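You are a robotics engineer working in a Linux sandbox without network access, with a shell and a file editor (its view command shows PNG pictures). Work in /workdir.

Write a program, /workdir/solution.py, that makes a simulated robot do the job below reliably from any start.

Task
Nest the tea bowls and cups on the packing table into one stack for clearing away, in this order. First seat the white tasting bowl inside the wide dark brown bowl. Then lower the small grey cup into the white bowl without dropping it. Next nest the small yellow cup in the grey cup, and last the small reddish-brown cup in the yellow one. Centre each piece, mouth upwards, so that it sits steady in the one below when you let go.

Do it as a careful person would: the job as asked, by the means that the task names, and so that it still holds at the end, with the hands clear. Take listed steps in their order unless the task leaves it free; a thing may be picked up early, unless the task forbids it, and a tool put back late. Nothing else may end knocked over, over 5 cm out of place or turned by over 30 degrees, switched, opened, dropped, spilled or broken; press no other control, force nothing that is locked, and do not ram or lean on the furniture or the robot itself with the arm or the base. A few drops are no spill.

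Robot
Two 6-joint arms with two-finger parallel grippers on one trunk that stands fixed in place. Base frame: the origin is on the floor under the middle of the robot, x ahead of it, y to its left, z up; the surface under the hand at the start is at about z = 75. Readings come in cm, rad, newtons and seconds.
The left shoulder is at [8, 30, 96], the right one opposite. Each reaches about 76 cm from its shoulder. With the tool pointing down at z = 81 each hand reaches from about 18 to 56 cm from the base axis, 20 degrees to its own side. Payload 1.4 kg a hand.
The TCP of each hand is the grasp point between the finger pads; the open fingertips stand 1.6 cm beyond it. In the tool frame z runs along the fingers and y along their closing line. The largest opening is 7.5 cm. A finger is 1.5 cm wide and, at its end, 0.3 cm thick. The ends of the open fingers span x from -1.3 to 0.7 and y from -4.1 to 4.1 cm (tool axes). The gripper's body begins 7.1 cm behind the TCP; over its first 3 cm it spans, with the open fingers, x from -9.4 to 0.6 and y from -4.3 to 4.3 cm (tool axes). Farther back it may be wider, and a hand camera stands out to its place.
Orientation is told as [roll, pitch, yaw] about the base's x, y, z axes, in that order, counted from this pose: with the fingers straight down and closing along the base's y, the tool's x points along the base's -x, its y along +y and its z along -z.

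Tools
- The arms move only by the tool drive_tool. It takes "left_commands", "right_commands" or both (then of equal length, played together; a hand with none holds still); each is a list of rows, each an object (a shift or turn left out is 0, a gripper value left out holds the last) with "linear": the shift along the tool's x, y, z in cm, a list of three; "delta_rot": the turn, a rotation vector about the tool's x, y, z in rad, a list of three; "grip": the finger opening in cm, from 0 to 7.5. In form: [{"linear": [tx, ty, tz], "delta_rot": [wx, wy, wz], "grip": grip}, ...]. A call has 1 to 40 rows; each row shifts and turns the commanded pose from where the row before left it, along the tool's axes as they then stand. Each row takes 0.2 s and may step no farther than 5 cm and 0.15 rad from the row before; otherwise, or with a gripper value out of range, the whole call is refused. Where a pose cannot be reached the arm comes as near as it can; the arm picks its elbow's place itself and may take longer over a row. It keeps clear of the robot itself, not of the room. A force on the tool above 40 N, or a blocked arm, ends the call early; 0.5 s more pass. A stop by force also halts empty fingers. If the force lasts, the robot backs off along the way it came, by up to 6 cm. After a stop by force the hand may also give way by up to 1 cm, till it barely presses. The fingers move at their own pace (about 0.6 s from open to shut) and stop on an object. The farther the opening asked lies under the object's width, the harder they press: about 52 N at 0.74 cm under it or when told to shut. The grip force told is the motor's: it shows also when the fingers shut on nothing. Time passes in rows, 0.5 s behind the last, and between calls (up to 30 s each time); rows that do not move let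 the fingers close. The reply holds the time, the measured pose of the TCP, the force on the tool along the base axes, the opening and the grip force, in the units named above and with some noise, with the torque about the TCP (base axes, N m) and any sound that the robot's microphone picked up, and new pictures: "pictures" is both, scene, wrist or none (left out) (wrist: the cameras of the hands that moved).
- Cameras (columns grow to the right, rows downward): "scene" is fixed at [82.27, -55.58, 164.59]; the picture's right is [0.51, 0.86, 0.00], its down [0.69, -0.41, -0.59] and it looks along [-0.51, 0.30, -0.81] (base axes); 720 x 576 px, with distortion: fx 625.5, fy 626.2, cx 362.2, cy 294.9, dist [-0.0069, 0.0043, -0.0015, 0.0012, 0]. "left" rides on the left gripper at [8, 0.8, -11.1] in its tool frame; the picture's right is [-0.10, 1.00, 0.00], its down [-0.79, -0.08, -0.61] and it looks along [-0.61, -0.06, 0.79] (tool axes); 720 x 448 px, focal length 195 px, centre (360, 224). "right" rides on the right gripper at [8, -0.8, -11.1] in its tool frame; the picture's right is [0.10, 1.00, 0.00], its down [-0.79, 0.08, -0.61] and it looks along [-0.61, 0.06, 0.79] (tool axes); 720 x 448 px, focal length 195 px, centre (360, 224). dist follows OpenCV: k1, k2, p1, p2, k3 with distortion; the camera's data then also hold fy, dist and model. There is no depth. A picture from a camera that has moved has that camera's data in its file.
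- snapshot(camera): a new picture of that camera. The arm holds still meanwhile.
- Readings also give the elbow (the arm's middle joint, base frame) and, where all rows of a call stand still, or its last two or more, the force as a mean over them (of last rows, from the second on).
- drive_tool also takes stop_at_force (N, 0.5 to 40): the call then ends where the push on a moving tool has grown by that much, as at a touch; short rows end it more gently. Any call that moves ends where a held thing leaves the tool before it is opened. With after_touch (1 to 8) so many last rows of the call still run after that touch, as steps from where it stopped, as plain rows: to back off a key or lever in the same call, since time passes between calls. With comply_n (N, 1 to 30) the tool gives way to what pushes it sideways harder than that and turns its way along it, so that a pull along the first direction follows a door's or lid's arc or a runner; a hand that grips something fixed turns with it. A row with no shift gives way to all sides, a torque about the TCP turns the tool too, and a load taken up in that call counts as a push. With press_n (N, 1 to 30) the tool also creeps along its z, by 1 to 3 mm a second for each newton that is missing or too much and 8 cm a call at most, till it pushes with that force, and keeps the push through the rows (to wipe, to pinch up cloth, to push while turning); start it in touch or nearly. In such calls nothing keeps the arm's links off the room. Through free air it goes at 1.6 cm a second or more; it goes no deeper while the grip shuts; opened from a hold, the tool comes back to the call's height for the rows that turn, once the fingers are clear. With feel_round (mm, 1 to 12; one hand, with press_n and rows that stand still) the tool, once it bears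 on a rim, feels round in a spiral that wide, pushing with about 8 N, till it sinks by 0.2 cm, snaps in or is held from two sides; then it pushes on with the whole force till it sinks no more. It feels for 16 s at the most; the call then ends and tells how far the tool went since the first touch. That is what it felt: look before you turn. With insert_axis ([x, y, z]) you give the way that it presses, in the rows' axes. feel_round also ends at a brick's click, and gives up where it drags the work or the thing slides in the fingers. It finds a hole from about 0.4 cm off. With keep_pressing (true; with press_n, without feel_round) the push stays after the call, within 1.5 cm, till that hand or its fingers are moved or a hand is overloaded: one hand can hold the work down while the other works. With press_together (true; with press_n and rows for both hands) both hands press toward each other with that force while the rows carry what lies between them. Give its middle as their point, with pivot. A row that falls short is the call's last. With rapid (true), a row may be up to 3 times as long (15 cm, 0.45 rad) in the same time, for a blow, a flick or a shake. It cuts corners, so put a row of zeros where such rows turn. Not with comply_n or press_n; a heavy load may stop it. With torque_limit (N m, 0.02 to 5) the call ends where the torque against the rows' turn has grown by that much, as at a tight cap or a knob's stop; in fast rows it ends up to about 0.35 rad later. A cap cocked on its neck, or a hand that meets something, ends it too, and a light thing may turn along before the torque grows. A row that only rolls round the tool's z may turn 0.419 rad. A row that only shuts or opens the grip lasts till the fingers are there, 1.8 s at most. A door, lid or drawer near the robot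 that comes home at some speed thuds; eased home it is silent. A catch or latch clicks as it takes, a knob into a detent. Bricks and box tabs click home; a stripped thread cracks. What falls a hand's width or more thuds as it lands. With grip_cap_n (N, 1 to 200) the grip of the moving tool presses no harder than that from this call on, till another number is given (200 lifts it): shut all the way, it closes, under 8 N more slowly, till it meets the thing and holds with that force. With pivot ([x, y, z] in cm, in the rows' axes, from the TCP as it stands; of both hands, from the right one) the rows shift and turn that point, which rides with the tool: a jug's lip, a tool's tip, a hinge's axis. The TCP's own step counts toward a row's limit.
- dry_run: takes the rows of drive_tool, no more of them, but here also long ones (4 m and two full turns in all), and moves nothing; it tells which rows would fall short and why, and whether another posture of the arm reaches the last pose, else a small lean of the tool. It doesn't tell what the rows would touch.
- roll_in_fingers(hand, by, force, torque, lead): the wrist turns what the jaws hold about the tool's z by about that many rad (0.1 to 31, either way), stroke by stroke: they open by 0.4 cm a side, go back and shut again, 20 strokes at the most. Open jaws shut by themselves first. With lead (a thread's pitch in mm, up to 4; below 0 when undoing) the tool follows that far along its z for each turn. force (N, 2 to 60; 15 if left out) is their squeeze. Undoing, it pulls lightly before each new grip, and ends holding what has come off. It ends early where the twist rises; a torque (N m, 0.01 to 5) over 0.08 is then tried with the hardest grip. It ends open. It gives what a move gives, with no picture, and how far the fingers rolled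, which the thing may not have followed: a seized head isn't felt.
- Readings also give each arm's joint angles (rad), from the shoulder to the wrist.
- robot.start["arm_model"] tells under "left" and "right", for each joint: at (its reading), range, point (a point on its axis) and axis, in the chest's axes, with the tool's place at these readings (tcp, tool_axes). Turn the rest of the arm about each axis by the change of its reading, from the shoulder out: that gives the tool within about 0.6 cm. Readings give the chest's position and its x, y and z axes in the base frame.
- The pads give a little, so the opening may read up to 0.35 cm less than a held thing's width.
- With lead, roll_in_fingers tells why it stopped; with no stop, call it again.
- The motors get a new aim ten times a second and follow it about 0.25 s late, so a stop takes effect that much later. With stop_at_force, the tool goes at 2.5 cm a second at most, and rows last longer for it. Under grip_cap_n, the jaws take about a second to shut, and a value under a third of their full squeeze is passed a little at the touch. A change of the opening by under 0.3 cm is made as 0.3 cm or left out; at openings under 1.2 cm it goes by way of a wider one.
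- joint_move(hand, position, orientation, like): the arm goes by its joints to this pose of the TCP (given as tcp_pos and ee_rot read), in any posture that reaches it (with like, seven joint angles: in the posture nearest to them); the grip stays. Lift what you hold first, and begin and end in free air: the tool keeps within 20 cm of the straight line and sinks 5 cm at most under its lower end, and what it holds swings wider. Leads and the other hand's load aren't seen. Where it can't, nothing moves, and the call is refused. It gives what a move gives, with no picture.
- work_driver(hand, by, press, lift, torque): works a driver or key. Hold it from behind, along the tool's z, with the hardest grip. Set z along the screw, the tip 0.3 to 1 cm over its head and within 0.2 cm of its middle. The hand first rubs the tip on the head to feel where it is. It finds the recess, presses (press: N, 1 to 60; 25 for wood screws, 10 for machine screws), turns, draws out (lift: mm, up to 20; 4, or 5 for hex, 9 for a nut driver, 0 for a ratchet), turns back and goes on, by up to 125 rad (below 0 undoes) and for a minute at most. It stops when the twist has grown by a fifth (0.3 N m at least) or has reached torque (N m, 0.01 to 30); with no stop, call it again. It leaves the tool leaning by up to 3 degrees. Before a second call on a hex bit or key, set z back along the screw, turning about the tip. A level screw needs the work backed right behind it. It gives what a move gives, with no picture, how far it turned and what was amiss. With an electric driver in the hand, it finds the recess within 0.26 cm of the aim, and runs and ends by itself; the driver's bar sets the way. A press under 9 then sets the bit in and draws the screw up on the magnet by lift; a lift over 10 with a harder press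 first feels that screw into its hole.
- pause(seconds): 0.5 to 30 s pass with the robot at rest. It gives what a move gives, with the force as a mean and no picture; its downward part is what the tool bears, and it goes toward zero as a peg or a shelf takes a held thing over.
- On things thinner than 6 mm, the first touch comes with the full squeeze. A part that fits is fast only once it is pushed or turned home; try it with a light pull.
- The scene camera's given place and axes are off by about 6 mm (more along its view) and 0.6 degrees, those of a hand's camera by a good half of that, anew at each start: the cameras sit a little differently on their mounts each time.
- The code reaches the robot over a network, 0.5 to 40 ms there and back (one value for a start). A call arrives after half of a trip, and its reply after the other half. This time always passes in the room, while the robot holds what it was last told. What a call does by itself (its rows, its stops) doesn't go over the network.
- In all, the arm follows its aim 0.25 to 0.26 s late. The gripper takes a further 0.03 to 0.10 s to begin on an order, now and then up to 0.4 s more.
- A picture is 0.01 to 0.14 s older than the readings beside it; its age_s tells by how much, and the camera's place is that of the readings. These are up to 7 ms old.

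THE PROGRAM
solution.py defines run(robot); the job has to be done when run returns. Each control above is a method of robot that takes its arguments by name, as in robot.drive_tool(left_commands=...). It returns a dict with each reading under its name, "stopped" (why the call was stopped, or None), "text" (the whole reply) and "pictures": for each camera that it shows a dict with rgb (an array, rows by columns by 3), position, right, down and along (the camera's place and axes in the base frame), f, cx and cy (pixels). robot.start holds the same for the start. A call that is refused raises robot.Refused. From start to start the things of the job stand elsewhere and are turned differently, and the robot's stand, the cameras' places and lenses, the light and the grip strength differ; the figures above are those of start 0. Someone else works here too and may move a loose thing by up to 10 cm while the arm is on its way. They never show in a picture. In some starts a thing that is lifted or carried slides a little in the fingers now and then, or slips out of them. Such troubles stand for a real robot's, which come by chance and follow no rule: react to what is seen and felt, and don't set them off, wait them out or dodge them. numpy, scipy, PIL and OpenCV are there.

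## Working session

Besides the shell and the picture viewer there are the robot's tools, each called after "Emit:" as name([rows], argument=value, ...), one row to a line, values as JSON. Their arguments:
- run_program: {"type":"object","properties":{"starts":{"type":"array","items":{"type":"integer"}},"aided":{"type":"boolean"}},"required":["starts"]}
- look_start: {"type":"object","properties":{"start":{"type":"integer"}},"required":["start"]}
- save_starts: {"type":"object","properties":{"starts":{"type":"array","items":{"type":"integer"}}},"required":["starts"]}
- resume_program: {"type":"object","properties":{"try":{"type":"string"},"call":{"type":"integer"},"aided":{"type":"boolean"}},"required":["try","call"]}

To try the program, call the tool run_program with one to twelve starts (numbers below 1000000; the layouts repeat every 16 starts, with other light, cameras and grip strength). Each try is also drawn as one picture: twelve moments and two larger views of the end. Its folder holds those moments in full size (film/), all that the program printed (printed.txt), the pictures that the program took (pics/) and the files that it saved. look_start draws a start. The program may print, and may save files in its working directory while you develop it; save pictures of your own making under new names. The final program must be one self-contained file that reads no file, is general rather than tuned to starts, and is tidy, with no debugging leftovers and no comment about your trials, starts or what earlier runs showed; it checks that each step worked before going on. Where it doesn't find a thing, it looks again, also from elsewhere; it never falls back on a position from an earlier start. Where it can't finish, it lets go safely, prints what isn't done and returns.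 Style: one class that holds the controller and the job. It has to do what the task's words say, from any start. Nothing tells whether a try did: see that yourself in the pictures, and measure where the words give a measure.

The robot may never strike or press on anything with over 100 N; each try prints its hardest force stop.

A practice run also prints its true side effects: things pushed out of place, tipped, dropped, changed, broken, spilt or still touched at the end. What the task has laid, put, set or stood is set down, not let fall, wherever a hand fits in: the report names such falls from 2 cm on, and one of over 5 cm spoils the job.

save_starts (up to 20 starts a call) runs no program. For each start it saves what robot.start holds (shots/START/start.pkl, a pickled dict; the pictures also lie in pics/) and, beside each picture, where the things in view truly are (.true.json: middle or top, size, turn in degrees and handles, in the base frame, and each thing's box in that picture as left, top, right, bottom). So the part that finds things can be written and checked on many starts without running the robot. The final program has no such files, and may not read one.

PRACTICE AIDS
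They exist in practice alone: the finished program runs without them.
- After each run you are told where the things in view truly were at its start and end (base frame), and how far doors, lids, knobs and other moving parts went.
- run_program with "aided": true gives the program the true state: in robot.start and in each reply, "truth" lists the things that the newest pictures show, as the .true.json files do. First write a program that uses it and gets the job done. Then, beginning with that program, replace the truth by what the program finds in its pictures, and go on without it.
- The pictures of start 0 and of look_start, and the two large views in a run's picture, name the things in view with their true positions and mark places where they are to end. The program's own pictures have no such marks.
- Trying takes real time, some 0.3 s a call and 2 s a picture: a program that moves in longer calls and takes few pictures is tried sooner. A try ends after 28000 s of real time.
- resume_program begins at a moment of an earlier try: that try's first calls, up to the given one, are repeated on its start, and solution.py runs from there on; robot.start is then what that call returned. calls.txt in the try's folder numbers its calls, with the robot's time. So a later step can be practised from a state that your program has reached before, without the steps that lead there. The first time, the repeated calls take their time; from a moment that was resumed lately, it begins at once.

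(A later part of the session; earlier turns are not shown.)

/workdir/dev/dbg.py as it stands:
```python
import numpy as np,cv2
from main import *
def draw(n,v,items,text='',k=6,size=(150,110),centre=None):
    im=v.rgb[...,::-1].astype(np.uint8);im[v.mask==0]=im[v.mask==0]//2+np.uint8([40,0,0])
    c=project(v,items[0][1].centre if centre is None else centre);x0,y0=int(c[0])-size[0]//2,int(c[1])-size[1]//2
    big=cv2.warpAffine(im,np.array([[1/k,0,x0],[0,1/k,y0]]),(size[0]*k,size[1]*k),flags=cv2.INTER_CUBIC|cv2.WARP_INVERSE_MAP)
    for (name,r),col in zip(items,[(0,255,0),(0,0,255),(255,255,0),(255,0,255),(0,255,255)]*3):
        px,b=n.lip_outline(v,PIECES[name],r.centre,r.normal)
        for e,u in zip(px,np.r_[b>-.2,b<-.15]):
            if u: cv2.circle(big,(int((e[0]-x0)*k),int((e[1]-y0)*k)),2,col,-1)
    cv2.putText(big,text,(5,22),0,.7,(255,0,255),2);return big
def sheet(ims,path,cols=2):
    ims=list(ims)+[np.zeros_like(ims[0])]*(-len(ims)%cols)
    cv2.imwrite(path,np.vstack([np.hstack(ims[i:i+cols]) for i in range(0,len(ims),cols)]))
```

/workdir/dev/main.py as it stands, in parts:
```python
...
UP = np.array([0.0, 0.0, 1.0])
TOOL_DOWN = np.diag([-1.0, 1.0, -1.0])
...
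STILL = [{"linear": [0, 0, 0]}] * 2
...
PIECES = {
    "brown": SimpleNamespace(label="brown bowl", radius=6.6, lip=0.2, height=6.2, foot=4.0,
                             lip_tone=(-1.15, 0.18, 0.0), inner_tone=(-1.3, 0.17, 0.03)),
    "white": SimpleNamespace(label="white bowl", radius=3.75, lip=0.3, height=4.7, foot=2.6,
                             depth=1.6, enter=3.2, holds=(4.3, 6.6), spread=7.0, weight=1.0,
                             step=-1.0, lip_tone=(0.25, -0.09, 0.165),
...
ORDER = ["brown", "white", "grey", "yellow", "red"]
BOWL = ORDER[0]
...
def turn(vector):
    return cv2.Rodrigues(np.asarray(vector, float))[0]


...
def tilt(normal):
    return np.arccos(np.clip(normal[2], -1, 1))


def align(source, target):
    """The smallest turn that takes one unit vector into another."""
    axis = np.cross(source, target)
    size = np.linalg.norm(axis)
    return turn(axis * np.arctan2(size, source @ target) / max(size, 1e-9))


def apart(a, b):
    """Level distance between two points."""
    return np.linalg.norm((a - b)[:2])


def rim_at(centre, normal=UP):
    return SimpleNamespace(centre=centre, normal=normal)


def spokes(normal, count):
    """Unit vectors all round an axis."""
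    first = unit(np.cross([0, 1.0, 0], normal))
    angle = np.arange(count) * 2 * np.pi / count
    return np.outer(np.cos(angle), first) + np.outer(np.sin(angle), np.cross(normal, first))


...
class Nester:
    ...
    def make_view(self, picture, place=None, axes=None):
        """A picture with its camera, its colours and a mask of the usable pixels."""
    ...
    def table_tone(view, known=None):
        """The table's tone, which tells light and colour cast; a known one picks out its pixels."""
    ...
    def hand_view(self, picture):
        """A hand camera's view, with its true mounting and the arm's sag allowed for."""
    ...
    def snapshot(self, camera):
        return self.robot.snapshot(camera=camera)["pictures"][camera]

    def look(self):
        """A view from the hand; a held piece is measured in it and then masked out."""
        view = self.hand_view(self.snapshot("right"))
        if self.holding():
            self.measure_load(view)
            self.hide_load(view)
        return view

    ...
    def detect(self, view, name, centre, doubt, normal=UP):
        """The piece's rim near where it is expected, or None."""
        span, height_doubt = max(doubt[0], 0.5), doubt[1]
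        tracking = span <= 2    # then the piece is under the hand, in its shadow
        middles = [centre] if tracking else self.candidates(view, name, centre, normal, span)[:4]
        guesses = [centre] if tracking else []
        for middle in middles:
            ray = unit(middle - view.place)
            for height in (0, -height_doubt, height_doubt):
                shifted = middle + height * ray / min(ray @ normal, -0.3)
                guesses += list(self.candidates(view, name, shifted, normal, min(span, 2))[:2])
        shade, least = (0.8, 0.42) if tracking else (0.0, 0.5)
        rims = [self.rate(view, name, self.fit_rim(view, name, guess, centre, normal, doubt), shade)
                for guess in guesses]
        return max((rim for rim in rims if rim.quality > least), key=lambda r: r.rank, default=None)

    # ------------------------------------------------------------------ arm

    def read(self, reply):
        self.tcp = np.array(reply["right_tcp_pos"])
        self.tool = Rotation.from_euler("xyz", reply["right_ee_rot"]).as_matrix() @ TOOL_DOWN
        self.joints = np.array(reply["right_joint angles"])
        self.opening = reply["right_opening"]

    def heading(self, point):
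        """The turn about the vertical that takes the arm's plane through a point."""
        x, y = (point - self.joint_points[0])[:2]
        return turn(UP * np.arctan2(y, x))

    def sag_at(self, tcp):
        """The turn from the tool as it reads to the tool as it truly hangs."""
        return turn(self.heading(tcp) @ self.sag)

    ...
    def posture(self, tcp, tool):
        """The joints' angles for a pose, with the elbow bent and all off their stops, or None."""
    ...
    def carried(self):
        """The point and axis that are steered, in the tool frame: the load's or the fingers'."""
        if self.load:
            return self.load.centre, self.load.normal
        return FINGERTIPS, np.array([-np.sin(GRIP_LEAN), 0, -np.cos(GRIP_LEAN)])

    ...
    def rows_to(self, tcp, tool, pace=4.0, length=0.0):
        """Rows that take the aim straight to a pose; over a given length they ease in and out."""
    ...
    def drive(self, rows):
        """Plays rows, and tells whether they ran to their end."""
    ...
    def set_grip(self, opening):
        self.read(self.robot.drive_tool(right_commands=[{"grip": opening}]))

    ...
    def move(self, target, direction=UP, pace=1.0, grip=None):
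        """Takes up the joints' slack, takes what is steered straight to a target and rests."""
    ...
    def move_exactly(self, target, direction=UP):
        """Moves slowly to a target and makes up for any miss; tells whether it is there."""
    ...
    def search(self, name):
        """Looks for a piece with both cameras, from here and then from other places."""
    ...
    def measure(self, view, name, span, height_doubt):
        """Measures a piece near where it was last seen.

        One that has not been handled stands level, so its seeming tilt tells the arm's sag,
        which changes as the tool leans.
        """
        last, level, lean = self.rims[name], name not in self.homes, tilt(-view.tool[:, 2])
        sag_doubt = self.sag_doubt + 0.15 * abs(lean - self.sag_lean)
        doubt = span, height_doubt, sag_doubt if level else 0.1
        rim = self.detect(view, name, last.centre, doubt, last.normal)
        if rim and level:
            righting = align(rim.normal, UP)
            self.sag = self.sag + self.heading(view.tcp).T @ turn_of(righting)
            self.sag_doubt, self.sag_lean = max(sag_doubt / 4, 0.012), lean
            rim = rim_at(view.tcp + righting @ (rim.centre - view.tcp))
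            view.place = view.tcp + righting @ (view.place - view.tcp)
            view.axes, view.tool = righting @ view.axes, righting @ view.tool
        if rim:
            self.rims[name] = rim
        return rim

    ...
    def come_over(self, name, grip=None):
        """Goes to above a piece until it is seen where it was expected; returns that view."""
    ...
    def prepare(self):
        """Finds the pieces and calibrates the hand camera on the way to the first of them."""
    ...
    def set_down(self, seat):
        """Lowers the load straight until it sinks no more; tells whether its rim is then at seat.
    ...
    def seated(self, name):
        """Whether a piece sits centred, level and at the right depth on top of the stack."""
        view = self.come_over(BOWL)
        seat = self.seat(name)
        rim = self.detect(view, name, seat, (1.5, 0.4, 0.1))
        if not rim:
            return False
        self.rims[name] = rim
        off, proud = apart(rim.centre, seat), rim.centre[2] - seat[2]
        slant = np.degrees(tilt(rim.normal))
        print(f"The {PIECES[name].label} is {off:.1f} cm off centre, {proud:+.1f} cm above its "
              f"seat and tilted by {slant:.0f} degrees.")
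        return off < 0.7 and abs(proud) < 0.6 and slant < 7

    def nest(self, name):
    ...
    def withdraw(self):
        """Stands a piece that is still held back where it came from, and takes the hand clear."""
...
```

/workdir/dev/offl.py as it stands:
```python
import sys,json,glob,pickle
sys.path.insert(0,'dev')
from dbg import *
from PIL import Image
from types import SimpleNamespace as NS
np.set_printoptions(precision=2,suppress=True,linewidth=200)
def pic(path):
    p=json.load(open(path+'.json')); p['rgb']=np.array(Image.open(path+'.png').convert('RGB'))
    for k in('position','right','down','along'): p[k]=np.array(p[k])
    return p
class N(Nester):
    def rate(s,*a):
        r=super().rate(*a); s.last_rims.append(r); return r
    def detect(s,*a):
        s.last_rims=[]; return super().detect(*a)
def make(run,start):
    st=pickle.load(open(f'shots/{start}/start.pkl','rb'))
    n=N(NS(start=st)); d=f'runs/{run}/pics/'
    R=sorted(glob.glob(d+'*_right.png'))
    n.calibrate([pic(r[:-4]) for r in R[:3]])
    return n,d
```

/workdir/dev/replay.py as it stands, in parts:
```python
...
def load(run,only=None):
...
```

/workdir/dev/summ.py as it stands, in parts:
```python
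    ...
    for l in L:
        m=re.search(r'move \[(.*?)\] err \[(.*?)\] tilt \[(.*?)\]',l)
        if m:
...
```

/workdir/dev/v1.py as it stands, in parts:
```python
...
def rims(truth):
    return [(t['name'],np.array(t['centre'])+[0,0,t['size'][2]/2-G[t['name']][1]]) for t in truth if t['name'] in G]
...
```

View /workdir/tmp/s.png

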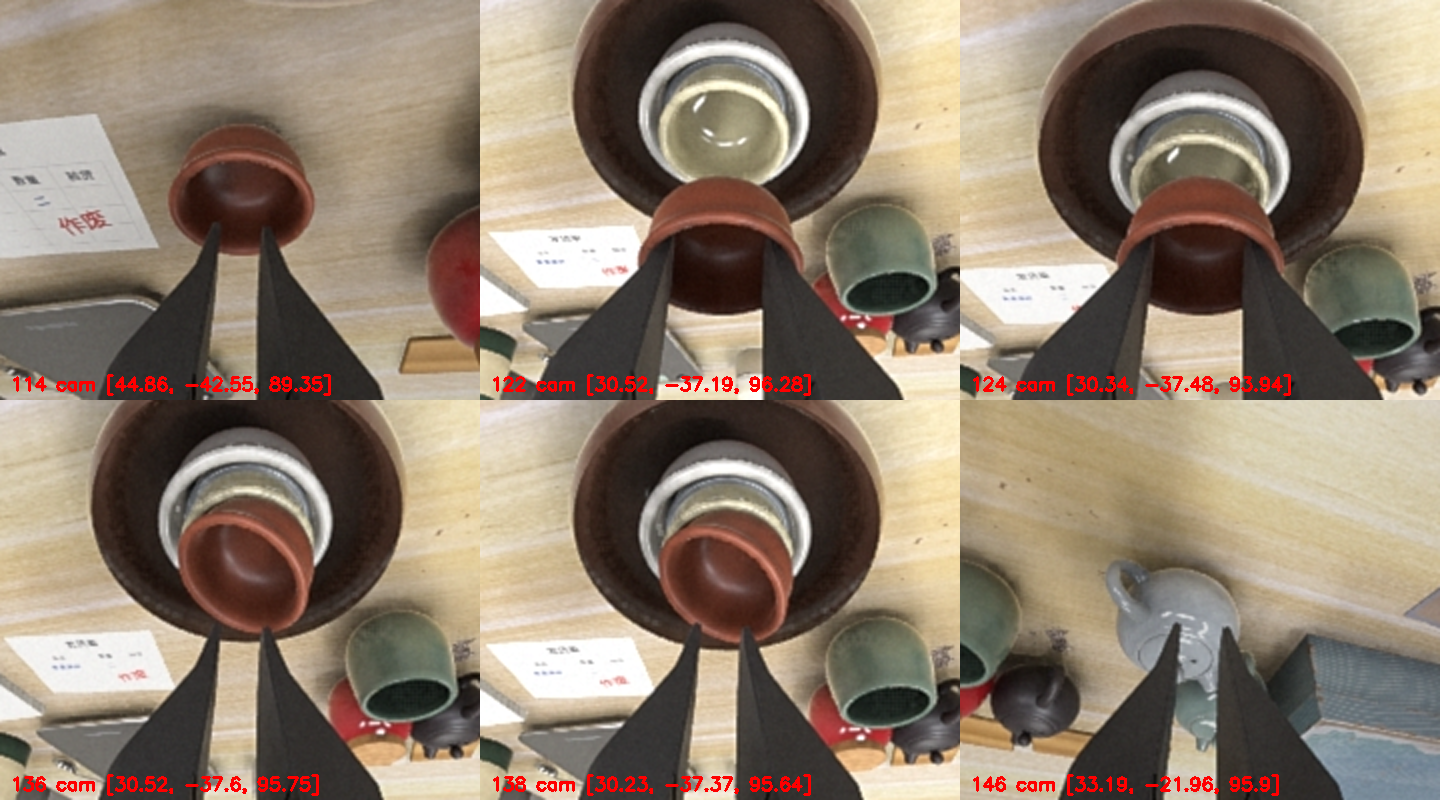

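```bash
cd /workdir; cat dev/kick.py; echo ------; cat dev/resume.py; echo -----; cat tmp/cfg.py; for r in runs/02[2456]_start47012 runs/030*; do echo == $r; head -c 1500 $r/printed.txt; done
```

```text
def run(robot):
    s=Traced(robot); s.prepare(); s.nest('white')
    name='grey'; piece=PIECES[name]
    s.pick(name); keep=s.load
    lg=s.let_go; s.let_go=lambda: None
    s.place(name); seat=s.seat(name)
    def tr():
        r=robot.snapshot(camera='right')['truth']
        return np.array([[*t['centre'][:2],next(v for k,v in t.items() if 'turn' in k or k=='yaw')] for t in r if t['name'] in('tasting bowl','tea cup') and apart(np.array(t['centre']),s.tcp)<5])
    out={0:[],1:[]}
    for k in range(60):
        m=k%2
        s.drive(s.rows_to(s.tcp,s.tool)+STILL)
        a=tr(); t0=s.t; o=s.opening
        if m==0: s.set_grip(piece.enter)
        else:
            s.drive([{'grip':float(g)} for g in np.arange(o+.5,o-.5,-.31)]+[{'grip':piece.enter}])
        b=tr(); d=b-a
        out[m].append((round(float(np.linalg.norm(d[:,:2],axis=1).max()),1),int(abs(d[:,2]).max())))
        if k<2: print(m,s.t-t0)
        s.set_grip(piece.spread)
        if not s.holding(): print('lost',k); break
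        s.move(seat+UP*2.5); s.set_down(seat)
    for m in out: print(m,' '.join(f'{a}/{b}' for a,b in out[m]))
    lg()
------

def run(robot):
    st=dict(robot.start)
    r=robot.joint_move(hand='right',position=st['right_tcp_pos'],orientation=st['right_ee_rot'])
    aim=(np.array(st['right_tcp_pos']),Rotation.from_euler('xyz',st['right_ee_rot']).as_matrix()@TOOL_DOWN)
    st.update({k:v for k,v in r.items() if k!='pictures'})
    st['pictures']={c:robot.snapshot(camera=c)['pictures'][c] for c in('scene','right')}
    robot.start=st
    s=Traced(robot); s.aim=aim
    s.mount=s.mount_told+np.array(MOUNT); s.sag=np.radians(SAG); s.sag_doubt=.012
    s.table_tones['right']=np.float32(TONE)
    s.nested=list(NESTED); s.homes={n:np.zeros(3) for n in NESTED[1:]}
    s.top=rim_at(UP*sum(PIECES[n].step for n in NESTED[1:]))
    s.rims={n:rim_at(np.array(p)) for n,p in RIMS.items()}
    try:
        for name in TODO: s.nest(name)
        s.withdraw()
    finally:
        pickle.dump(s.log,open('log.pkl','wb')); open('trace.txt','w').write('\n'.join(LOG))
-----

MOUNT=[-0.33, -0.13, 0.08];SAG=[-2.1,1.5,0];TONE=[5.17,.09,-.18];NESTED=['brown','white'];TODO=['grey']
RIMS=dict(brown=[40.3,-38.4,81.],grey=[59.,-20.5,78.2])
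== runs/022_start47012
The white bowl is 0.3 cm off centre, -0.2 cm above its seat and tilted by 1 degrees.
The grey cup is 0.3 cm off centre, -0.1 cm above its seat and tilted by 1 degrees.
The yellow cup is 0.1 cm off centre, +0.1 cm above its seat and tilted by 3 degrees.
The reddish-brown cup is 0.1 cm off centre, +0.2 cm above its seat and tilted by 2 degrees.
The stack is complete.
== runs/024_start47012
Traceback (most recent call last):
  File "solution.py", line 4, in run
    print('tcp',r['right_tcp_pos'],r['right_ee_rot'],'F',r['right_contact_force'],r['right_opening'],r['right_joint angles'])
                ~^^^^^^^^^^^^^^^^^
KeyError: 'right_tcp_pos'
== runs/025_start47012
tcp [39.12, -38.84, 79.08] [0.021, -0.252, -0.265] F [-1.5, 0.0, 5.2] 3.51 [-0.271, 0.445, 0.0, 2.07, 0.375, 1.55, -0.005]
[('tasti', [39.3, -38.8, 77.9], 0), ('slop ', [39.0, -38.8, 78.1], 0), ('tea c', [39.5, -38.9, 77.8], 1), ('tea c', [39.7, -55.8, 76.7], 0), ('tea c', [55.5, -49.5, 76.7], 0)]
== runs/026_start47012
tcp [39.48, -38.96, 78.75] [0.016, -0.265, -0.264] F [-0.2, -0.4, 2.1] 1.59 [-0.269, 0.456, 0.0, 2.075, 0.346, 1.553, -0.005]
[('tasti', [40.0, -38.6, 77.9], 0), ('slop ', [39.0, -38.8, 78.1], 0), ('tea c', [40.1, -38.6, 77.8], 0), ('tea c', [39.7, -55.8, 76.7], 0), ('tea c', [55.5, -49.5, 76.7], 0)]
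== runs/030_start40
The white bowl is 0.3 cm off centre, -0.1 cm above its seat and tilted by 0 degrees.
0 1.2000000000000028
1 6.799999999999983
lost 43
0 0.1/0 0.0/0 0.0/0 0.0/0 0.1/0 0.1/0 0.0/0 0.0/1 0.0/0 0.1/0 0.0/0 0.0/0 0.0/0 0.0/0 0.1/0 0.0/0 0.0/0 0.1/0 0.1/0 0.0/0 0.1/0 0.1/0
1 0.1/0 0.1/0 0.1/1 0.0/0 0.0/1 0.1/1 0.1/0 0.0/0 0.1/0 0.1/0 0.0/1 0.9/33 0.0/1 0.0/0 0.0/0 0.1/0 0.0/0 0.0/0 0.0/0 0.0/0 0.0/0 0.2/1
Traceback (most recent call last):
  File "solution.py", line 894, in run
    lg()
    ~~^^
  File "solution.py", line 853, in let_go
    super().let_go()
    ~~~~~~~~~~~~~~^^
  File "solution.py", line 719, in let_go
    name = self.load.name
           ^^^^^^^^^^^^^^
AttributeError: 'NoneType' object has no attribute 'name'
== runs/030_start47012
The white bowl is 0.0 cm off centre, -0.1 cm above its seat and tilted by 1 degrees.
0 1.2000000000000028
1 6.5
0 0.1/0 0.0/0 0.0/0 0.0/0 0.0/0 0.0/0 0.0/0 0.0/0 0.0/0 0.0/0 0.0/0 0.0/0 0.0/0 0.0/0 0.1/0 0.0/1 0.0/0 0.1/0 0.0/0 0.2/4 0.0/0 0.0/0 0.0/0 0.0/1 0.1/1 0.1/1 0.1/1 0.0/0 0.1/0 0.1/1
1 0.0/0 0.0/1 0.0/0 0.0/0 0.1/0 0.0/0 0.0/0 0.0/0 0.0/0 0.0/0 0.1/0 0.0/0 0.0/0 0.0/0 0.0/0 0.1/1 0.0/0 0.0/1 0.1/2 0.3/10 0.1/0 0.0/0 0.1/0 0.1/1 0.0/1 0.0/1 0.0/0 0.0/1 0.1/0 0.0/0
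```

```bash
cd /workdir; cat > tmp/f.py <<'E'
import sys,time; sys.path.insert(0,'dev')
from offl import *
n,d=make('035_start490009',490009)
n.opening=1.6; n.nested=['brown','white','grey','yellow']
n.rims[BOWL]=rim_at(np.array([41.6,-39.7,81.0]))
ims=[]
for k in('136','136','138'):
    v=n.hand_view(pic(d+k+'_right')); r=n.measure(v,BOWL,5,.5); print(r.centre,np.degrees(n.sag))
    seat=r.centre+UP*2.3
    for a,b in[(0,0),(.25,0),(-.25,0),(0,.25),(0,-.25),(-.45,0)]:
        t=time.time(); q=n.detect(v,'red',seat,(1.5,.4,.1),turn([a,b,0])@UP)
        print(k,a,b,q and (q.centre-seat,np.degrees(q.normal[:2]).round(1),round(q.match,2),round(q.quality,2),round(q.rank,2)),[(round(float(x.match),2),round(float(x.quality),2)) for x in n.last_rims],round(time.time()-t,2))
E
python3 tmp/f.py
```

```text
[ 41.82 -40.08  81.03] [1.56 0.71 0.  ]
136 0 0 (array([-0.13, -0.15, -0.11]), array([ -6.8, -20. ]), np.float64(0.88), np.float64(0.88), np.float64(1.56)) [(0.88, 0.88), (0.45, 0.06), (0.36, 0.34), (0.41, 0.36), (0.45, 0.09), (0.42, 0.09), (0.34, 0.32)] 0.2
136 0.25 0 (array([-0.15, -0.15, -0.09]), array([ -6.7, -20.5]), np.float64(0.9), np.float64(0.89), np.float64(1.69)) [(0.89, 0.88), (0.9, 0.89), (0.48, 0.44), (0.89, 0.88), (0.45, 0.41), (0.89, 0.88), (0.5, 0.46)] 0.2
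136 -0.25 0 None [(0.27, 0.21), (0.38, 0.35), (0.25, 0.14), (0.36, 0.33), (0.23, 0.11), (0.37, 0.34), (0.23, 0.12)] 0.18
136 0 0.25 None [(0.25, 0.18), (0.23, 0.17), (0.18, 0.14), (0.29, 0.21), (0.18, 0.15), (0.28, 0.23), (0.28, 0.23)] 0.26
136 0 -0.25 (array([-0.98,  0.41, -0.1 ]), array([-17.7,  -0.8]), np.float64(0.55), np.float64(0.52), np.float64(1.23)) [(0.31, 0.26), (0.51, 0.49), (0.39, 0.34), (0.42, 0.4), (0.38, 0.33), (0.55, 0.52), (0.51, 0.46)] 0.36
136 -0.45 0 None [(0.34, 0.23), (0.4, 0.36), (0.36, 0.26), (0.23, 0.18), (0.31, 0.28), (0.24, 0.21), (0.24, 0.16)] 0.17
[ 41.82 -40.08  81.03] [1.57 0.71 0.  ]
136 0 0 (array([-0.13, -0.15, -0.12]), array([ -6.7, -20. ]), np.float64(0.9), np.float64(0.89), np.float64(1.58)) [(0.9, 0.89), (0.46, 0.08), (0.36, 0.34), (0.39, 0.35), (0.46, 0.06), (0.45, 0.1), (0.38, 0.37)] 0.15
136 0.25 0 (array([-0.15, -0.15, -0.09]), array([ -6.7, -20.5]), np.float64(0.9), np.float64(0.89), np.float64(1.7)) [(0.9, 0.89), (0.89, 0.88), (0.48, 0.44), (0.9, 0.89), (0.47, 0.43), (0.9, 0.89), (0.53, 0.49)] 0.15
136 -0.25 0 None [(0.28, 0.21), (0.38, 0.35), (0.27, 0.16), (0.38, 0.35), (0.23, 0.11), (0.35, 0.32), (0.37, 0.05)] 0.19
136 0 0.25 None [(0.23, 0.17), (0.24, 0.17), (0.16, 0.12), (0.3, 0.22), (0.16, 0.12), (0.25, 0.21), (0.2, 0.14)] 0.24
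136 0 -0.25 (array([-0.95,  0.39, -0.16]), array([-18.2,  -0.9]), np.float64(0.58), np.float64(0.55), np.float64(1.27)) [(0.31, 0.25), (0.53, 0.5), (0.4, 0.35), (0.42, 0.4), (0.39, 0.33), (0.58, 0.55), (0.51, 0.45)] 0.18
136 -0.45 0 None [(0.34, 0.23), (0.39, 0.35), (0.36, 0.26), (0.24, 0.19), (0.25, 0.22), (0.26, 0.23), (0.24, 0.16)] 0.17
[ 41.87 -39.92  81.1 ] [1.51 0.7  0.  ]
138 0 0 (array([-0.11, -0.16, -0.14]), array([ -7. , -20.1]), np.float64(0.91), np.float64(0.9), np.float64(1.57)) [(0.91, 0.9), (0.37, 0.35), (0.45, 0.03), (0.36, 0.33), (0.43, 0.09), (0.46, 0.01), (0.36, 0.35)] 0.2
138 0.25 0 (array([-0.14, -0.16, -0.11]), array([ -7. , -20.4]), np.float64(0.9), np.float64(0.89), np.float64(1.67)) [(0.9, 0.89), (0.9, 0.89), (0.29, 0.23), (0.9, 0.89), (0.45, 0.36), (0.9, 0.89), (0.28, 0.25)] 0.19
138 -0.25 0 None [(0.29, 0.22), (0.37, 0.33), (0.36, 0.27), (0.39, 0.34), (0.28, 0.14), (0.35, 0.31), (0.3, 0.24)] 0.32
138 0 0.25 None [(0.2, 0.16), (0.29, 0.22), (0.26, 0.22), (0.31, 0.23), (0.21, 0.17), (0.29, 0.22), (0.25, 0.19)] 0.18
138 0 -0.25 (array([-0.95,  0.4 , -0.2 ]), array([-16.8,   0.2]), np.float64(0.55), np.float64(0.47), np.float64(1.18)) [(0.35, 0.31), (0.36, 0.3), (0.28, 0.19), (0.39, 0.31), (0.39, 0.34), (0.55, 0.47), (0.4, 0.33)] 0.13
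138 -0.45 0 None [(0.34, 0.25), (0.35, 0.29), (0.26, 0.23), (0.21, 0.14), (0.18, 0.15), (0.24, 0.21), (0.25, 0.15)] 0.15
```

```bash
cd /workdir; cat > solution.py <<'E'
import numpy as np
def run(robot):
    def show(tag,r):
        t=robot.snapshot(camera='right').get('truth')
        print(tag,'op',r['right_opening'],'ff',r['right_finger_force'],'tcp',r['right_tcp_pos'],'F',r['right_contact_force'],[(x['centre'],x['tilt'],x['yaw']) for x in t if x['name']=='tea cup'][-3:])
    r=robot.pause(seconds=0.5); show('held',r)
    o=r['right_opening']
    for g in np.arange(o+.6,1.5,-.35):
        r=robot.drive_tool(right_commands=[{'grip':float(g)}]); show(round(g,2),r)
E
```

```text
(no output)
```

Emit:
resume_program(try="035_start490009", call=106, aided=true)

```text
start 490009: the program ran to its end; ended at 230 s after 18 calls; force stops 0; side effects: none; picture: runs/037_start490009/film.png
truly, at the start (base frame, cm): tasting bowl middle [38.4, -12.4, 77.3], turned 0.0 degrees; slop bowl middle [41.6, -39.7, 78.1], turned -1.0 degrees; tea cup middle [58.8, -20.6, 76.7], turned 90.0 degrees; tea cup middle [41.0, -54.5, 76.7], turned 53.0 degrees; tea cup middle [56.2, -45.1, 76.7], turned 13.0 degrees; display turntable plug middle [37.0, 49.0, 85.0], turned 90.0 degrees; display turntable cord middle [40.6, 44.7, 76.6]; turntable plate middle [53.5, 37.0, 79.0], turned to -0.0 degrees (shut 0.0, open 360.0); tea cloth middle [41.9, 11.3, 75.1], its own corners [[48.0, -0.9, 75.1], [51.4, 20.6, 75.1], [36.4, 23.2, 75.1], [33.0, 1.8, 75.2]], 100% lying open; display turntable middle [54.8, 37.0, 76.7], turned 90.0 degrees; tea jar middle [56.7, -31.3, 78.3], turned 90.0 degrees; teapot lid middle [52.5, -17.0, 81.0], turned 122.0 degrees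; teapot middle [51.9, -17.7, 77.8], turned 52.0 degrees; rubber stamp middle [42.0, -65.0, 78.9], turned 90.0 degrees; cork stopper middle [64.1, -33.3, 81.6], turned 90.0 degrees; tea caddy middle [64.1, -33.3, 78.2], turned 90.0 degrees
truly, at the end (base frame, cm): tasting bowl middle [41.7, -39.8, 77.9], turned -28.0 degrees; slop bowl middle [41.6, -39.7, 78.1], turned -1.0 degrees; tea cup middle [41.5, -39.7, 77.8], turned 64.0 degrees; tea cup middle [41.5, -39.6, 79.8], turned 74.0 degrees; tea cup middle [41.5, -39.5, 81.8], turned 9.0 degrees; tea jar middle [56.7, -31.3, 78.3], turned 90.0 degrees; cork stopper middle [64.1, -33.3, 81.6], turned 90.0 degrees; tea caddy middle [64.1, -33.3, 78.2], turned 90.0 degrees; old order slip middle [56.0, -57.5, 75.0], its own corners [[59.6, -64.6, 75.0], [61.4, -51.7, 75.0], [52.4, -50.4, 75.0], [50.6, -63.3, 75.0]], 100% lying open; display turntable plug middle [37.0, 49.0, 85.0], turned 90.0 degrees; teapot lid middle [52.5, -17.0, 81.0], turned 122.0 degrees; teapot middle [51.9, -17.7, 77.8], turned 51.0 degrees; rubber stamp middle [42.0, -65.0, 78.9], turned 90.0 degrees; clay teapot lid middle [66.9, -26.3, 80.7], turned 90.0 degrees; clay teapot middle [65.9, -26.0, 77.7], turned -16.0 degrees; display turntable cord middle [40.6, 44.7, 76.6]
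truly, parts that move: turntable plate turns from 0 (shut) to 360 (open) degrees: -0 at the start, -0 to -0 on the way, -0 at the end; ink pad lid turns from 0 (shut) to 180 (open) degrees: 180 at the start, 180 to 180 on the way, 180 at the end; dial turns from 0 (shut) to 355 (open) degrees: 0 at the start, 0 to 0 on the way, 0 at the end
held op 3.59 ff 0.0 tcp [40.87, -39.78, 83.33] F [0.3, 0.1, -0.6] [([41.4, -39.7, 77.8], 1, 64.0), ([41.4, -39.6, 79.9], 2, 74.0), ([41.3, -39.6, 81.8], 1, 15.0)]
4.19 op 3.55 ff 0.1 tcp [40.89, -39.83, 83.35] F [-1.6, -0.2, -1.1] [([41.4, -39.7, 77.8], 0, 64.0), ([41.5, -39.6, 79.8], 2, 74.0), ([41.3, -39.7, 81.8], 1, 15.0)]
3.84 op 3.55 ff 0.1 tcp [40.89, -39.82, 83.35] F [-0.5, -0.3, 0.3] [([41.4, -39.7, 77.8], 0, 64.0), ([41.5, -39.6, 79.8], 2, 74.0), ([41.3, -39.7, 81.8], 1, 15.0)]
3.49 op 3.24 ff 0.1 tcp [40.89, -39.82, 83.35] F [-0.1, -0.3, -0.6] [([41.5, -39.7, 77.8], 0, 64.0), ([41.5, -39.6, 79.8], 1, 74.0), ([41.5, -39.6, 82.0], 5, 12.0)]
3.14 op 3.16 ff 0.1 tcp [40.89, -39.81, 83.35] F [-0.5, 0.2, 0.2] [([41.5, -39.7, 77.8], 0, 64.0), ([41.5, -39.6, 79.8], 1, 74.0), ([41.5, -39.5, 82.1], 6, 12.0)]
2.79 op 2.65 ff 0.0 tcp [40.89, -39.81, 83.35] F [-1.1, 0.5, -0.2] [([41.5, -39.7, 77.8], 0, 64.0), ([41.5, -39.6, 79.8], 1, 74.0), ([41.6, -39.4, 82.3], 12, 10.0)]
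2.44 op 2.34 ff 0.0 tcp [40.89, -39.82, 83.35] F [-0.2, 0.0, 0.0] [([41.5, -39.7, 77.8], 0, 64.0), ([41.5, -39.6, 79.8], 2, 74.0), ([41.5, -39.5, 81.8], 12, 9.0)]
2.09 op 2.03 ff 0.2 tcp [40.89, -39.82, 83.35] F [0.2, -0.1, -0.7] [([41.5, -39.7, 77.8], 0, 64.0), ([41.5, -39.6, 79.8], 2, 74.0), ([41.5, -39.5, 81.8], 12, 9.0)]
1.74 op 1.76 ff 0.2 tcp [40.89, -39.82, 83.35] F [0.2, -0.3, -0.7] [([41.5, -39.7, 77.8], 0, 64.0), ([41.5, -39.6, 79.8], 2, 74.0), ([41.5, -39.5, 81.8], 12, 9.0)]
```

```bash
cd /workdir; cat > solution.py <<'E'
import numpy as np
def run(robot):
    def show(tag,r):
        print(tag,'t',r['clock'],'op',r['right_opening'],'ff',r['right_finger_force'],'tcp',r['right_tcp_pos'])
    for cap in (200,30,15,8,4,200):
        r=robot.drive_tool(right_commands=[{'grip':5.2}],grip_cap_n=cap); show(f'cap {cap}',r)
        if cap==15: print(r['text'])
        r=robot.drive_tool(right_commands=[{'grip':1.6}]); show('   shut',r)
    for g in (2.9,3.2,3.5,3.8,4.1,4.4,5.2,7.5):
        r=robot.drive_tool(right_commands=[{'grip':g}]); show(f'ask {g}',r)
E
```

```text
(no output)
```

Emit:
resume_program(try="035_start490009", call=92, aided=true)

```text
start 490009: the program ran to its end; ended at 255 s after 20 calls; force stops 0; side effects: stock cup is still touched; picture: runs/038_start490009/film.png
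truly, at the start (base frame, cm): tasting bowl middle [38.4, -12.4, 77.3], turned 0.0 degrees; slop bowl middle [41.6, -39.7, 78.1], turned -1.0 degrees; tea cup middle [58.8, -20.6, 76.7], turned 90.0 degrees; tea cup middle [41.0, -54.5, 76.7], turned 53.0 degrees; tea cup middle [56.2, -45.1, 76.7], turned 13.0 degrees; display turntable plug middle [37.0, 49.0, 85.0], turned 90.0 degrees; display turntable cord middle [40.6, 44.7, 76.6]; turntable plate middle [53.5, 37.0, 79.0], turned to -0.0 degrees (shut 0.0, open 360.0); tea cloth middle [41.9, 11.3, 75.1], its own corners [[48.0, -0.9, 75.1], [51.4, 20.6, 75.1], [36.4, 23.2, 75.1], [33.0, 1.8, 75.2]], 100% lying open; display turntable middle [54.8, 37.0, 76.7], turned 90.0 degrees; tea jar middle [56.7, -31.3, 78.3], turned 90.0 degrees; teapot lid middle [52.5, -17.0, 81.0], turned 122.0 degrees; teapot middle [51.9, -17.7, 77.8], turned 52.0 degrees; rubber stamp middle [42.0, -65.0, 78.9], turned 90.0 degrees; cork stopper middle [64.1, -33.3, 81.6], turned 90.0 degrees; tea caddy middle [64.1, -33.3, 78.2], turned 90.0 degrees
truly, at the end (base frame, cm): tasting bowl middle [41.7, -39.8, 77.9], turned -28.0 degrees; slop bowl middle [41.6, -39.7, 78.1], turned -1.0 degrees; tea cup middle [41.5, -39.7, 77.8], turned 64.0 degrees; tea cup middle [41.5, -39.6, 79.8], turned 74.0 degrees; tea cup middle [56.2, -45.2, 76.8], turned 12.0 degrees; old order slip middle [56.0, -57.5, 75.0], its own corners [[59.6, -64.6, 75.0], [61.4, -51.7, 75.0], [52.4, -50.4, 75.0], [50.6, -63.3, 75.0]], 100% lying open; tea jar middle [56.7, -31.3, 78.3], turned 90.0 degrees; tea caddy middle [64.1, -33.3, 78.2], turned 90.0 degrees; cork stopper middle [64.1, -33.3, 81.6], turned 90.0 degrees; clay teapot middle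 [65.9, -26.0, 77.7], turned -16.0 degrees; clay teapot lid middle [66.9, -26.3, 80.7], turned 90.0 degrees; display turntable plug middle [37.0, 49.0, 85.0], turned 90.0 degrees; tea scale middle [75.0, -62.0, 75.9], turned 90.0 degrees; dial middle [82.0, -45.0, 79.8], turned to 0.0 degrees (shut 0.0, open 355.0); tea timer middle [82.0, -45.0, 76.7], turned 90.0 degrees; teapot middle [51.9, -17.7, 77.8], turned 51.0 degrees
truly, parts that move: turntable plate turns from 0 (shut) to 360 (open) degrees: -0 at the start, -0 to -0 on the way, -0 at the end; ink pad lid turns from 0 (shut) to 180 (open) degrees: 180 at the start, 180 to 180 on the way, 180 at the end; dial turns from 0 (shut) to 355 (open) degrees: 0 at the start, 0 to 0 on the way, 0 at the end
cap 200 t 191.3 op 3.59 ff 0.0 tcp [55.75, -45.27, 78.44]
   shut t 192.5 op 1.56 ff 0.1 tcp [55.5, -45.18, 78.21]
cap 30 t 198.0 op 3.67 ff 0.2 tcp [55.86, -45.29, 78.58]
   shut t 199.5 op 1.64 ff 0.0 tcp [55.8, -45.27, 78.51]
cap 15 t 205.0 op 3.63 ff 0.0 tcp [55.73, -45.25, 78.51]
clock: 205.0
left_tcp_pos: [30.53, 30.24, 100.31]
left_ee_rot: [0.007, 0.002, 0.0]
left_contact_force: [-0.5, 0.4, 0.5]
left_mean force: [0.04, -0.11, 0.08]
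left_torque: [-0.04, 0.02, 0.02]
left_opening: 7.49
left_finger_force: 0.1
left_joint angles: [-0.003, 0.07, 0.0, 1.662, 1.412, 1.578, -0.003]
left_elbow: [9.78, 30.03, 122.3]
right_tcp_pos: [55.73, -45.25, 78.51]
right_ee_rot: [-0.035, -0.332, -0.288]
right_contact_force: [-3.8, 0.8, 1.4]
right_mean force: [-3.65, 1.12, 1.46]
right_torque: [-0.02, -0.04, 0.03]
right_opening: 3.63
right_finger_force: 0.0
right_joint angles: [-0.286, 1.004, 0.0, 1.11, 0.696, 1.607, 0.002]
right_elbow: [29.3, -36.81, 110.21]
right joints allow a turn about the tool's z of: [2.094, -2.094]
chest position: [-0.0, 0.01, 96.0]
chest axes: [[1.0, 0.0, 0.0], [0.0, 1.0, 0.0], [0.0, 0.0, 1.0]]
   shut t 206.9 op 1.52 ff 0.1 tcp [55.37, -45.3, 78.13]
cap 8 t 212.4 op 3.67 ff 0.0 tcp [55.86, -45.34, 78.58]
   shut t 214.2 op 1.56 ff 0.1 tcp [55.44, -45.2, 78.23]
cap 4 t 219.7 op 3.67 ff 0.0 tcp [55.79, -45.26, 78.56]
   shut t 221.6 op 1.6 ff 0.0 tcp [55.24, -45.13, 78.0]
cap 200 t 227.1 op 3.67 ff 0.1 tcp [55.99, -45.31, 78.79]
   shut t 228.2 op 1.6 ff 0.0 tcp [55.52, -45.22, 78.35]
ask 2.9 t 229.2 op 2.89 ff 0.0 tcp [55.49, -45.2, 78.33]
ask 3.2 t 230.4 op 3.2 ff 0.2 tcp [55.48, -45.23, 78.33]
ask 3.5 t 231.6 op 3.43 ff 0.0 tcp [55.63, -45.28, 78.42]
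ask 3.8 t 232.8 op 3.55 ff 0.0 tcp [55.69, -45.3, 78.49]
ask 4.1 t 238.3 op 3.63 ff 0.1 tcp [55.78, -45.33, 78.54]
ask 4.4 t 243.9 op 3.67 ff 0.0 tcp [55.79, -45.34, 78.56]
ask 5.2 t 249.4 op 3.71 ff 0.1 tcp [55.81, -45.3, 78.57]
ask 7.5 t 254.9 op 3.71 ff 0.0 tcp [55.83, -45.33, 78.59]
```

```bash
cd /workdir; python3 - <<'E'
s=open('dev/main.py').read()
def R(a,b):
    global s
    assert s.count(a)==1,a
    s=s.replace(a,b)
R('''        return max((rim for rim in rims if rim.quality > least), key=lambda r: r.rank, default=None)
''','''        return max((rim for rim in rims if rim.quality > least), key=lambda r: r.rank, default=None)

    def detect_released(self, view, name, last, span, height_doubt):
        """The rim of a piece that has left the fingers and so may lie aslant, or None."""
        rims = []
        for slant, count in ((0, 1), (0.28, 6), (0.55, 10)):
            normals = [turn(slant * axis) @ last.normal for axis in spokes(last.normal, count)]
            rims += [self.detect(view, name, last.centre, (span, height_doubt, 0.1), normal)
                     for normal in normals]
            best = max(filter(None, rims), key=lambda rim: rim.rank, default=None)
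            if best and best.quality > 0.65:
                break
        return best
''')
R('''        last, level, lean = self.rims[name], name not in self.homes, tilt(-view.tool[:, 2])
        sag_doubt = self.sag_doubt + 0.15 * abs(lean - self.sag_lean)
        doubt = span, height_doubt, sag_doubt if level else 0.1
        rim = self.detect(view, name, last.centre, doubt, last.normal)
        if rim and level:
''','''        last, level, lean = self.rims[name], name not in self.homes, tilt(-view.tool[:, 2])
        sag_doubt = self.sag_doubt + 0.15 * abs(lean - self.sag_lean)
        if level:
            rim = self.detect(view, name, last.centre, (span, height_doubt, sag_doubt))
        else:
            rim = self.detect_released(view, name, last, span, height_doubt)
        if rim and level:
''')
R("rim = self.detect(view, name, seat, (1.5, 0.4, 0.1))","rim = self.detect_released(view, name, rim_at(seat), 1.5, 0.4)")
open('dev/main.py','w').write(s)
E
awk 'length>100' dev/main.py
cat > dev/tseat.py <<'E'
import sys; sys.path.insert(0,'dev')
from offl import *
import os
from multiprocessing import Pool
class M(Nester):
    def __init__(s): s.nested=[BOWL]
n=M()
def job(run):
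    out=[]
    L=pickle.load(open(run+'/log.pkl','rb'))
    if not os.path.exists(run+'/pics/000_right.json'): return out
    known=n.table_tone(n.make_view(pic(run+'/pics/000_right')))
    for k,e in enumerate(L):
        if len(e)!=8: return out
        t,v,name,centre,doubt,normal,rim,truth=e
        if not isinstance(v,dict) or 'rgb' not in v or tuple(doubt)!=(1.5,.4,.1): continue
        rgb=cv2.imdecode(v['rgb'],-1);p=dict(rgb=rgb,f=v['focal'][0],fy=v['focal'][1],cx=v['middle'][0],cy=v['middle'][1],dist=v['dist'])
        w=n.make_view(p,v['place'],v['axes']);w.mask=cv2.imdecode(v['mask'],-1)
        w.tone-=n.table_tone(w,known)
        a=n.detect(w,name,centre,doubt); b=n.detect_released(w,name,rim_at(centre),1.5,.4)
        alt=[n.detect(w,name,centre,doubt,turn(s*ax)@UP) for s,c in((.28,6),(.55,10)) for ax in spokes(UP,c)]
        alt=[r for r in alt if r and a and np.linalg.norm(r.normal-a.normal)>.12]
        out.append((run,k,name,a and round(a.quality,2),a and round(a.rank,2),b and round(np.degrees(tilt(b.normal)),1),max([(round(r.rank,2),round(r.quality,2)) for r in alt],default=None)))
    return out
if __name__=='__main__':
    runs=sorted(os.path.dirname(p) for p in glob.glob('runs/0[12]*/log.pkl'))
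    with Pool(2) as P: R=sum(P.map(job,runs,1),[])
    print(len(R))
    for name in ORDER[1:]:
        S=[r for r in R if r[2]==name and r[3]]
        print(name,len(S),'q',np.percentile([r[3] for r in S],[0,5,50]),'tilt',np.percentile([r[5] for r in S],[50,95,100]),'margin',np.percentile([r[4]-r[6][0] for r in S if r[6]] or [9],[0,5,50]),'altq',max([r[6][1] for r in S if r[6]],default=0))
    for r in R:
        if not r[3] or r[3]<.66 or r[5]>6: print(r)
E
time python3 dev/tseat.py
```

```text
150
white 37 q [0.94 0.94 0.96] tilt [0.3  1.02 1.5 ] margin [0.41 0.45 1.11] altq 0.68
grey 38 q [0.77 0.81 0.86] tilt [1.  1.7 2.1] margin [0.14 0.2  0.34] altq 0.75
yellow 38 q [0.67 0.74 0.84] tilt [2.15 4.8  5.1 ] margin [0.01 0.06 0.4 ] altq 0.83
red 37 q [0.71 0.76 0.85] tilt [1.3  2.48 8.4 ] margin [0.2  0.2  0.34] altq 0.7
('runs/029_start47012', 28, 'red', np.float64(0.88), np.float64(1.68), np.float64(8.4), (np.float64(1.35), np.float64(0.65)))
real	2m54.821s
user	5m43.368s
sys	0m1.343s
```

```bash
cd /workdir; cat > tmp/g.py <<'E'
import sys; sys.path.insert(0,'dev')
from offl import *
n,d=make('035_start490009',490009); print(n.mount-n.mount_told,n.table_tones)
E
python3 tmp/g.py > tmp/g.txt; cat tmp/g.txt
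python3 - <<'E'
import re
t=open('/workdir/tmp/g.txt').read()
m=[float(x) for x in re.search(r'\[(.*?)\]',t).group(1).split()]
tone=[float(x) for x in re.search(r"'right': array\(\[(.*?)\]",t).group(1).split(',')]
open('/workdir/tmp/cfg.py','w').write(f"\nMOUNT={m};SAG=[1.55,.7,0];TONE={tone};NESTED=['brown','white','grey','yellow'];TODO=['red']\nRIMS=dict(brown=[41.8,-40.,81.05],red=[41.8,-40.,83.35])\n")
r=open('/workdir/dev/resume.py').read().replace("        for name in TODO: s.nest(name)","        s.homes['red']=np.array([56.2,-45.1,78.2]); s.seated('red')\n        for name in TODO: s.nest(name)")
open('/workdir/dev/resume2.py','w').write(r)
E
cat dev/main.py dev/trace.py tmp/cfg.py dev/resume2.py > solution.py
```

```text
[ 0.16 -0.01  0.06] {'scene': array([ 5.34,  0.09, -0.17], dtype=float32), 'right': array([ 5.29,  0.08, -0.16], dtype=float32)}
```

Emit:
resume_program(try="035_start490009", call=109, aided=true)

```text
start 490009: the program ran to its end; ended at 263 s after 30 calls; force stops 0; side effects: none; picture: runs/039_start490009/film.png
truly, at the start (base frame, cm): tasting bowl middle [38.4, -12.4, 77.3], turned 0.0 degrees; slop bowl middle [41.6, -39.7, 78.1], turned -1.0 degrees; tea cup middle [58.8, -20.6, 76.7], turned 90.0 degrees; tea cup middle [41.0, -54.5, 76.7], turned 53.0 degrees; tea cup middle [56.2, -45.1, 76.7], turned 13.0 degrees; display turntable plug middle [37.0, 49.0, 85.0], turned 90.0 degrees; display turntable cord middle [40.6, 44.7, 76.6]; turntable plate middle [53.5, 37.0, 79.0], turned to -0.0 degrees (shut 0.0, open 360.0); tea cloth middle [41.9, 11.3, 75.1], its own corners [[48.0, -0.9, 75.1], [51.4, 20.6, 75.1], [36.4, 23.2, 75.1], [33.0, 1.8, 75.2]], 100% lying open; display turntable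 middle [54.8, 37.0, 76.7], turned 90.0 degrees; tea jar middle [56.7, -31.3, 78.3], turned 90.0 degrees; teapot lid middle [52.5, -17.0, 81.0], turned 122.0 degrees; teapot middle [51.9, -17.7, 77.8], turned 52.0 degrees; rubber stamp middle [42.0, -65.0, 78.9], turned 90.0 degrees; cork stopper middle [64.1, -33.3, 81.6], turned 90.0 degrees; tea caddy middle [64.1, -33.3, 78.2], turned 90.0 degrees
truly, at the end (base frame, cm): tasting bowl middle [41.7, -39.8, 77.9], turned -28.0 degrees; slop bowl middle [41.6, -39.7, 78.1], turned -1.0 degrees; tea cup middle [41.6, -39.6, 77.8], turned 65.0 degrees; tea cup middle [41.6, -39.6, 79.7], turned 65.0 degrees; tea cup middle [41.6, -39.6, 81.6], turned 8.0 degrees; display turntable plug middle [37.0, 49.0, 85.0], turned 90.0 degrees; teapot lid middle [52.5, -17.0, 81.0], turned 122.0 degrees; display turntable cord middle [40.6, 44.7, 76.6]; tea jar middle [56.7, -31.3, 78.3], turned 90.0 degrees; teapot middle [51.9, -17.7, 77.8], turned 51.0 degrees; turntable plate middle [53.5, 37.0, 79.0], turned to -0.0 degrees (shut 0.0, open 360.0); tea cloth middle [41.9, 11.3, 75.1], its own corners [[48.0, -0.9, 75.1], [51.4, 20.6, 75.1], [36.4, 23.2, 75.1], [33.0, 1.8, 75.2]], 100% lying open; cork stopper middle [64.1, -33.3, 81.6], turned 90.0 degrees; display turntable middle [54.8, 37.0, 76.7], turned 90.0 degrees; tea caddy middle [64.1, -33.3, 78.2], turned 90.0 degrees; clay teapot lid middle [66.9, -26.3, 80.7], turned 90.0 degrees
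truly, parts that move: turntable plate turns from 0 (shut) to 360 (open) degrees: -0 at the start, -0 to -0 on the way, -0 at the end
The reddish-brown cup is 0.2 cm off centre, -0.1 cm above its seat and tilted by 22 degrees.
The reddish-brown cup is 0.1 cm off centre, +0.0 cm above its seat and tilted by 1 degrees.
```

```bash
cd /workdir; cp dev/main.py dev/main_v7.py; cat > dev/kick2.py <<'E'

class K(Nester):
    yaw=0.0
    def posture_for(s, target, direction=UP):
        point, axis = s.carried()
        heading = turn(UP*s.yaw)@s.heading(target)
        tool = align(heading @ TOOL_DOWN @ axis, direction) @ heading @ TOOL_DOWN
        tcp = target - tool @ point
        return s.posture(tcp, s.sag_at(tcp).T @ tool)
def run(robot):
    s=K(robot); s.prepare(); s.nest('white')
    name='yellow'; piece=PIECES[name]; rng=np.random.default_rng(1)
    s.come_over(name,piece.enter); rim=s.rims[name]
    s.move(rim.centre+UP*1.4); rim=s.measure(s.look(),name,1,.2)
    def tr():
        r=robot.snapshot(camera='right')['truth']
        t=min((t for t in r if t['name']=='tea cup'),key=lambda t:apart(np.array(t['centre']),s.tcp))
        return np.array([*t['centre'],t['yaw'],t['tilt']])
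    b=t0=tr(); out={0:[],1:[]}; ops={0:[],1:[]}; piece.holds=(2.6,9)
    for k in range(80):
        m=k%2; s.yaw=rng.uniform(-.3,.3)
        c=rim.centre+np.r_[(b-t0)[:2],0]
        s.move(c+UP*.3,pace=1.5); s.move_exactly(c+UP*(piece.lip-piece.depth))
        if m==0: s.set_grip(piece.spread); ask=piece.spread
        else:
            ask=3.0
            while ask<4.6:
                ask+=.31; s.set_grip(ask)
                if s.opening<ask-.15: break
        tool=s.sag_at(s.tcp)@s.tool
        s.load=SimpleNamespace(name=name,centre=tool.T@(c-s.tcp),normal=tool.T@UP)
        o=s.opening
        s.move(rim.centre+UP*1.5); s.set_down(rim.centre)
        s.drive(s.rows_to(s.tcp,s.tool)+STILL)
        ops[m].append((round(ask,1),o,s.opening))
        a=tr(); s.load=None; s.set_grip(piece.enter); b=tr(); d=b-a
        out[m].append((round(float(np.linalg.norm(d[:2])),1),int(abs((d[3]+180)%360-180)),int(a[4])))
        if b[4]>10: print('tipped',k); break
    for m in out:
        print(m,len(out[m]),'events',[e for e in out[m] if e[0]>.2 or e[1]>2],'tilt held',np.percentile([e[2] for e in out[m]],[50,100]),'open',np.mean(ops[m],0).round(2),np.std(ops[m],0).round(2))
    s.withdraw()
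E
cat dev/main.py dev/kick2.py > solution.py
```

```text
(no output)
```

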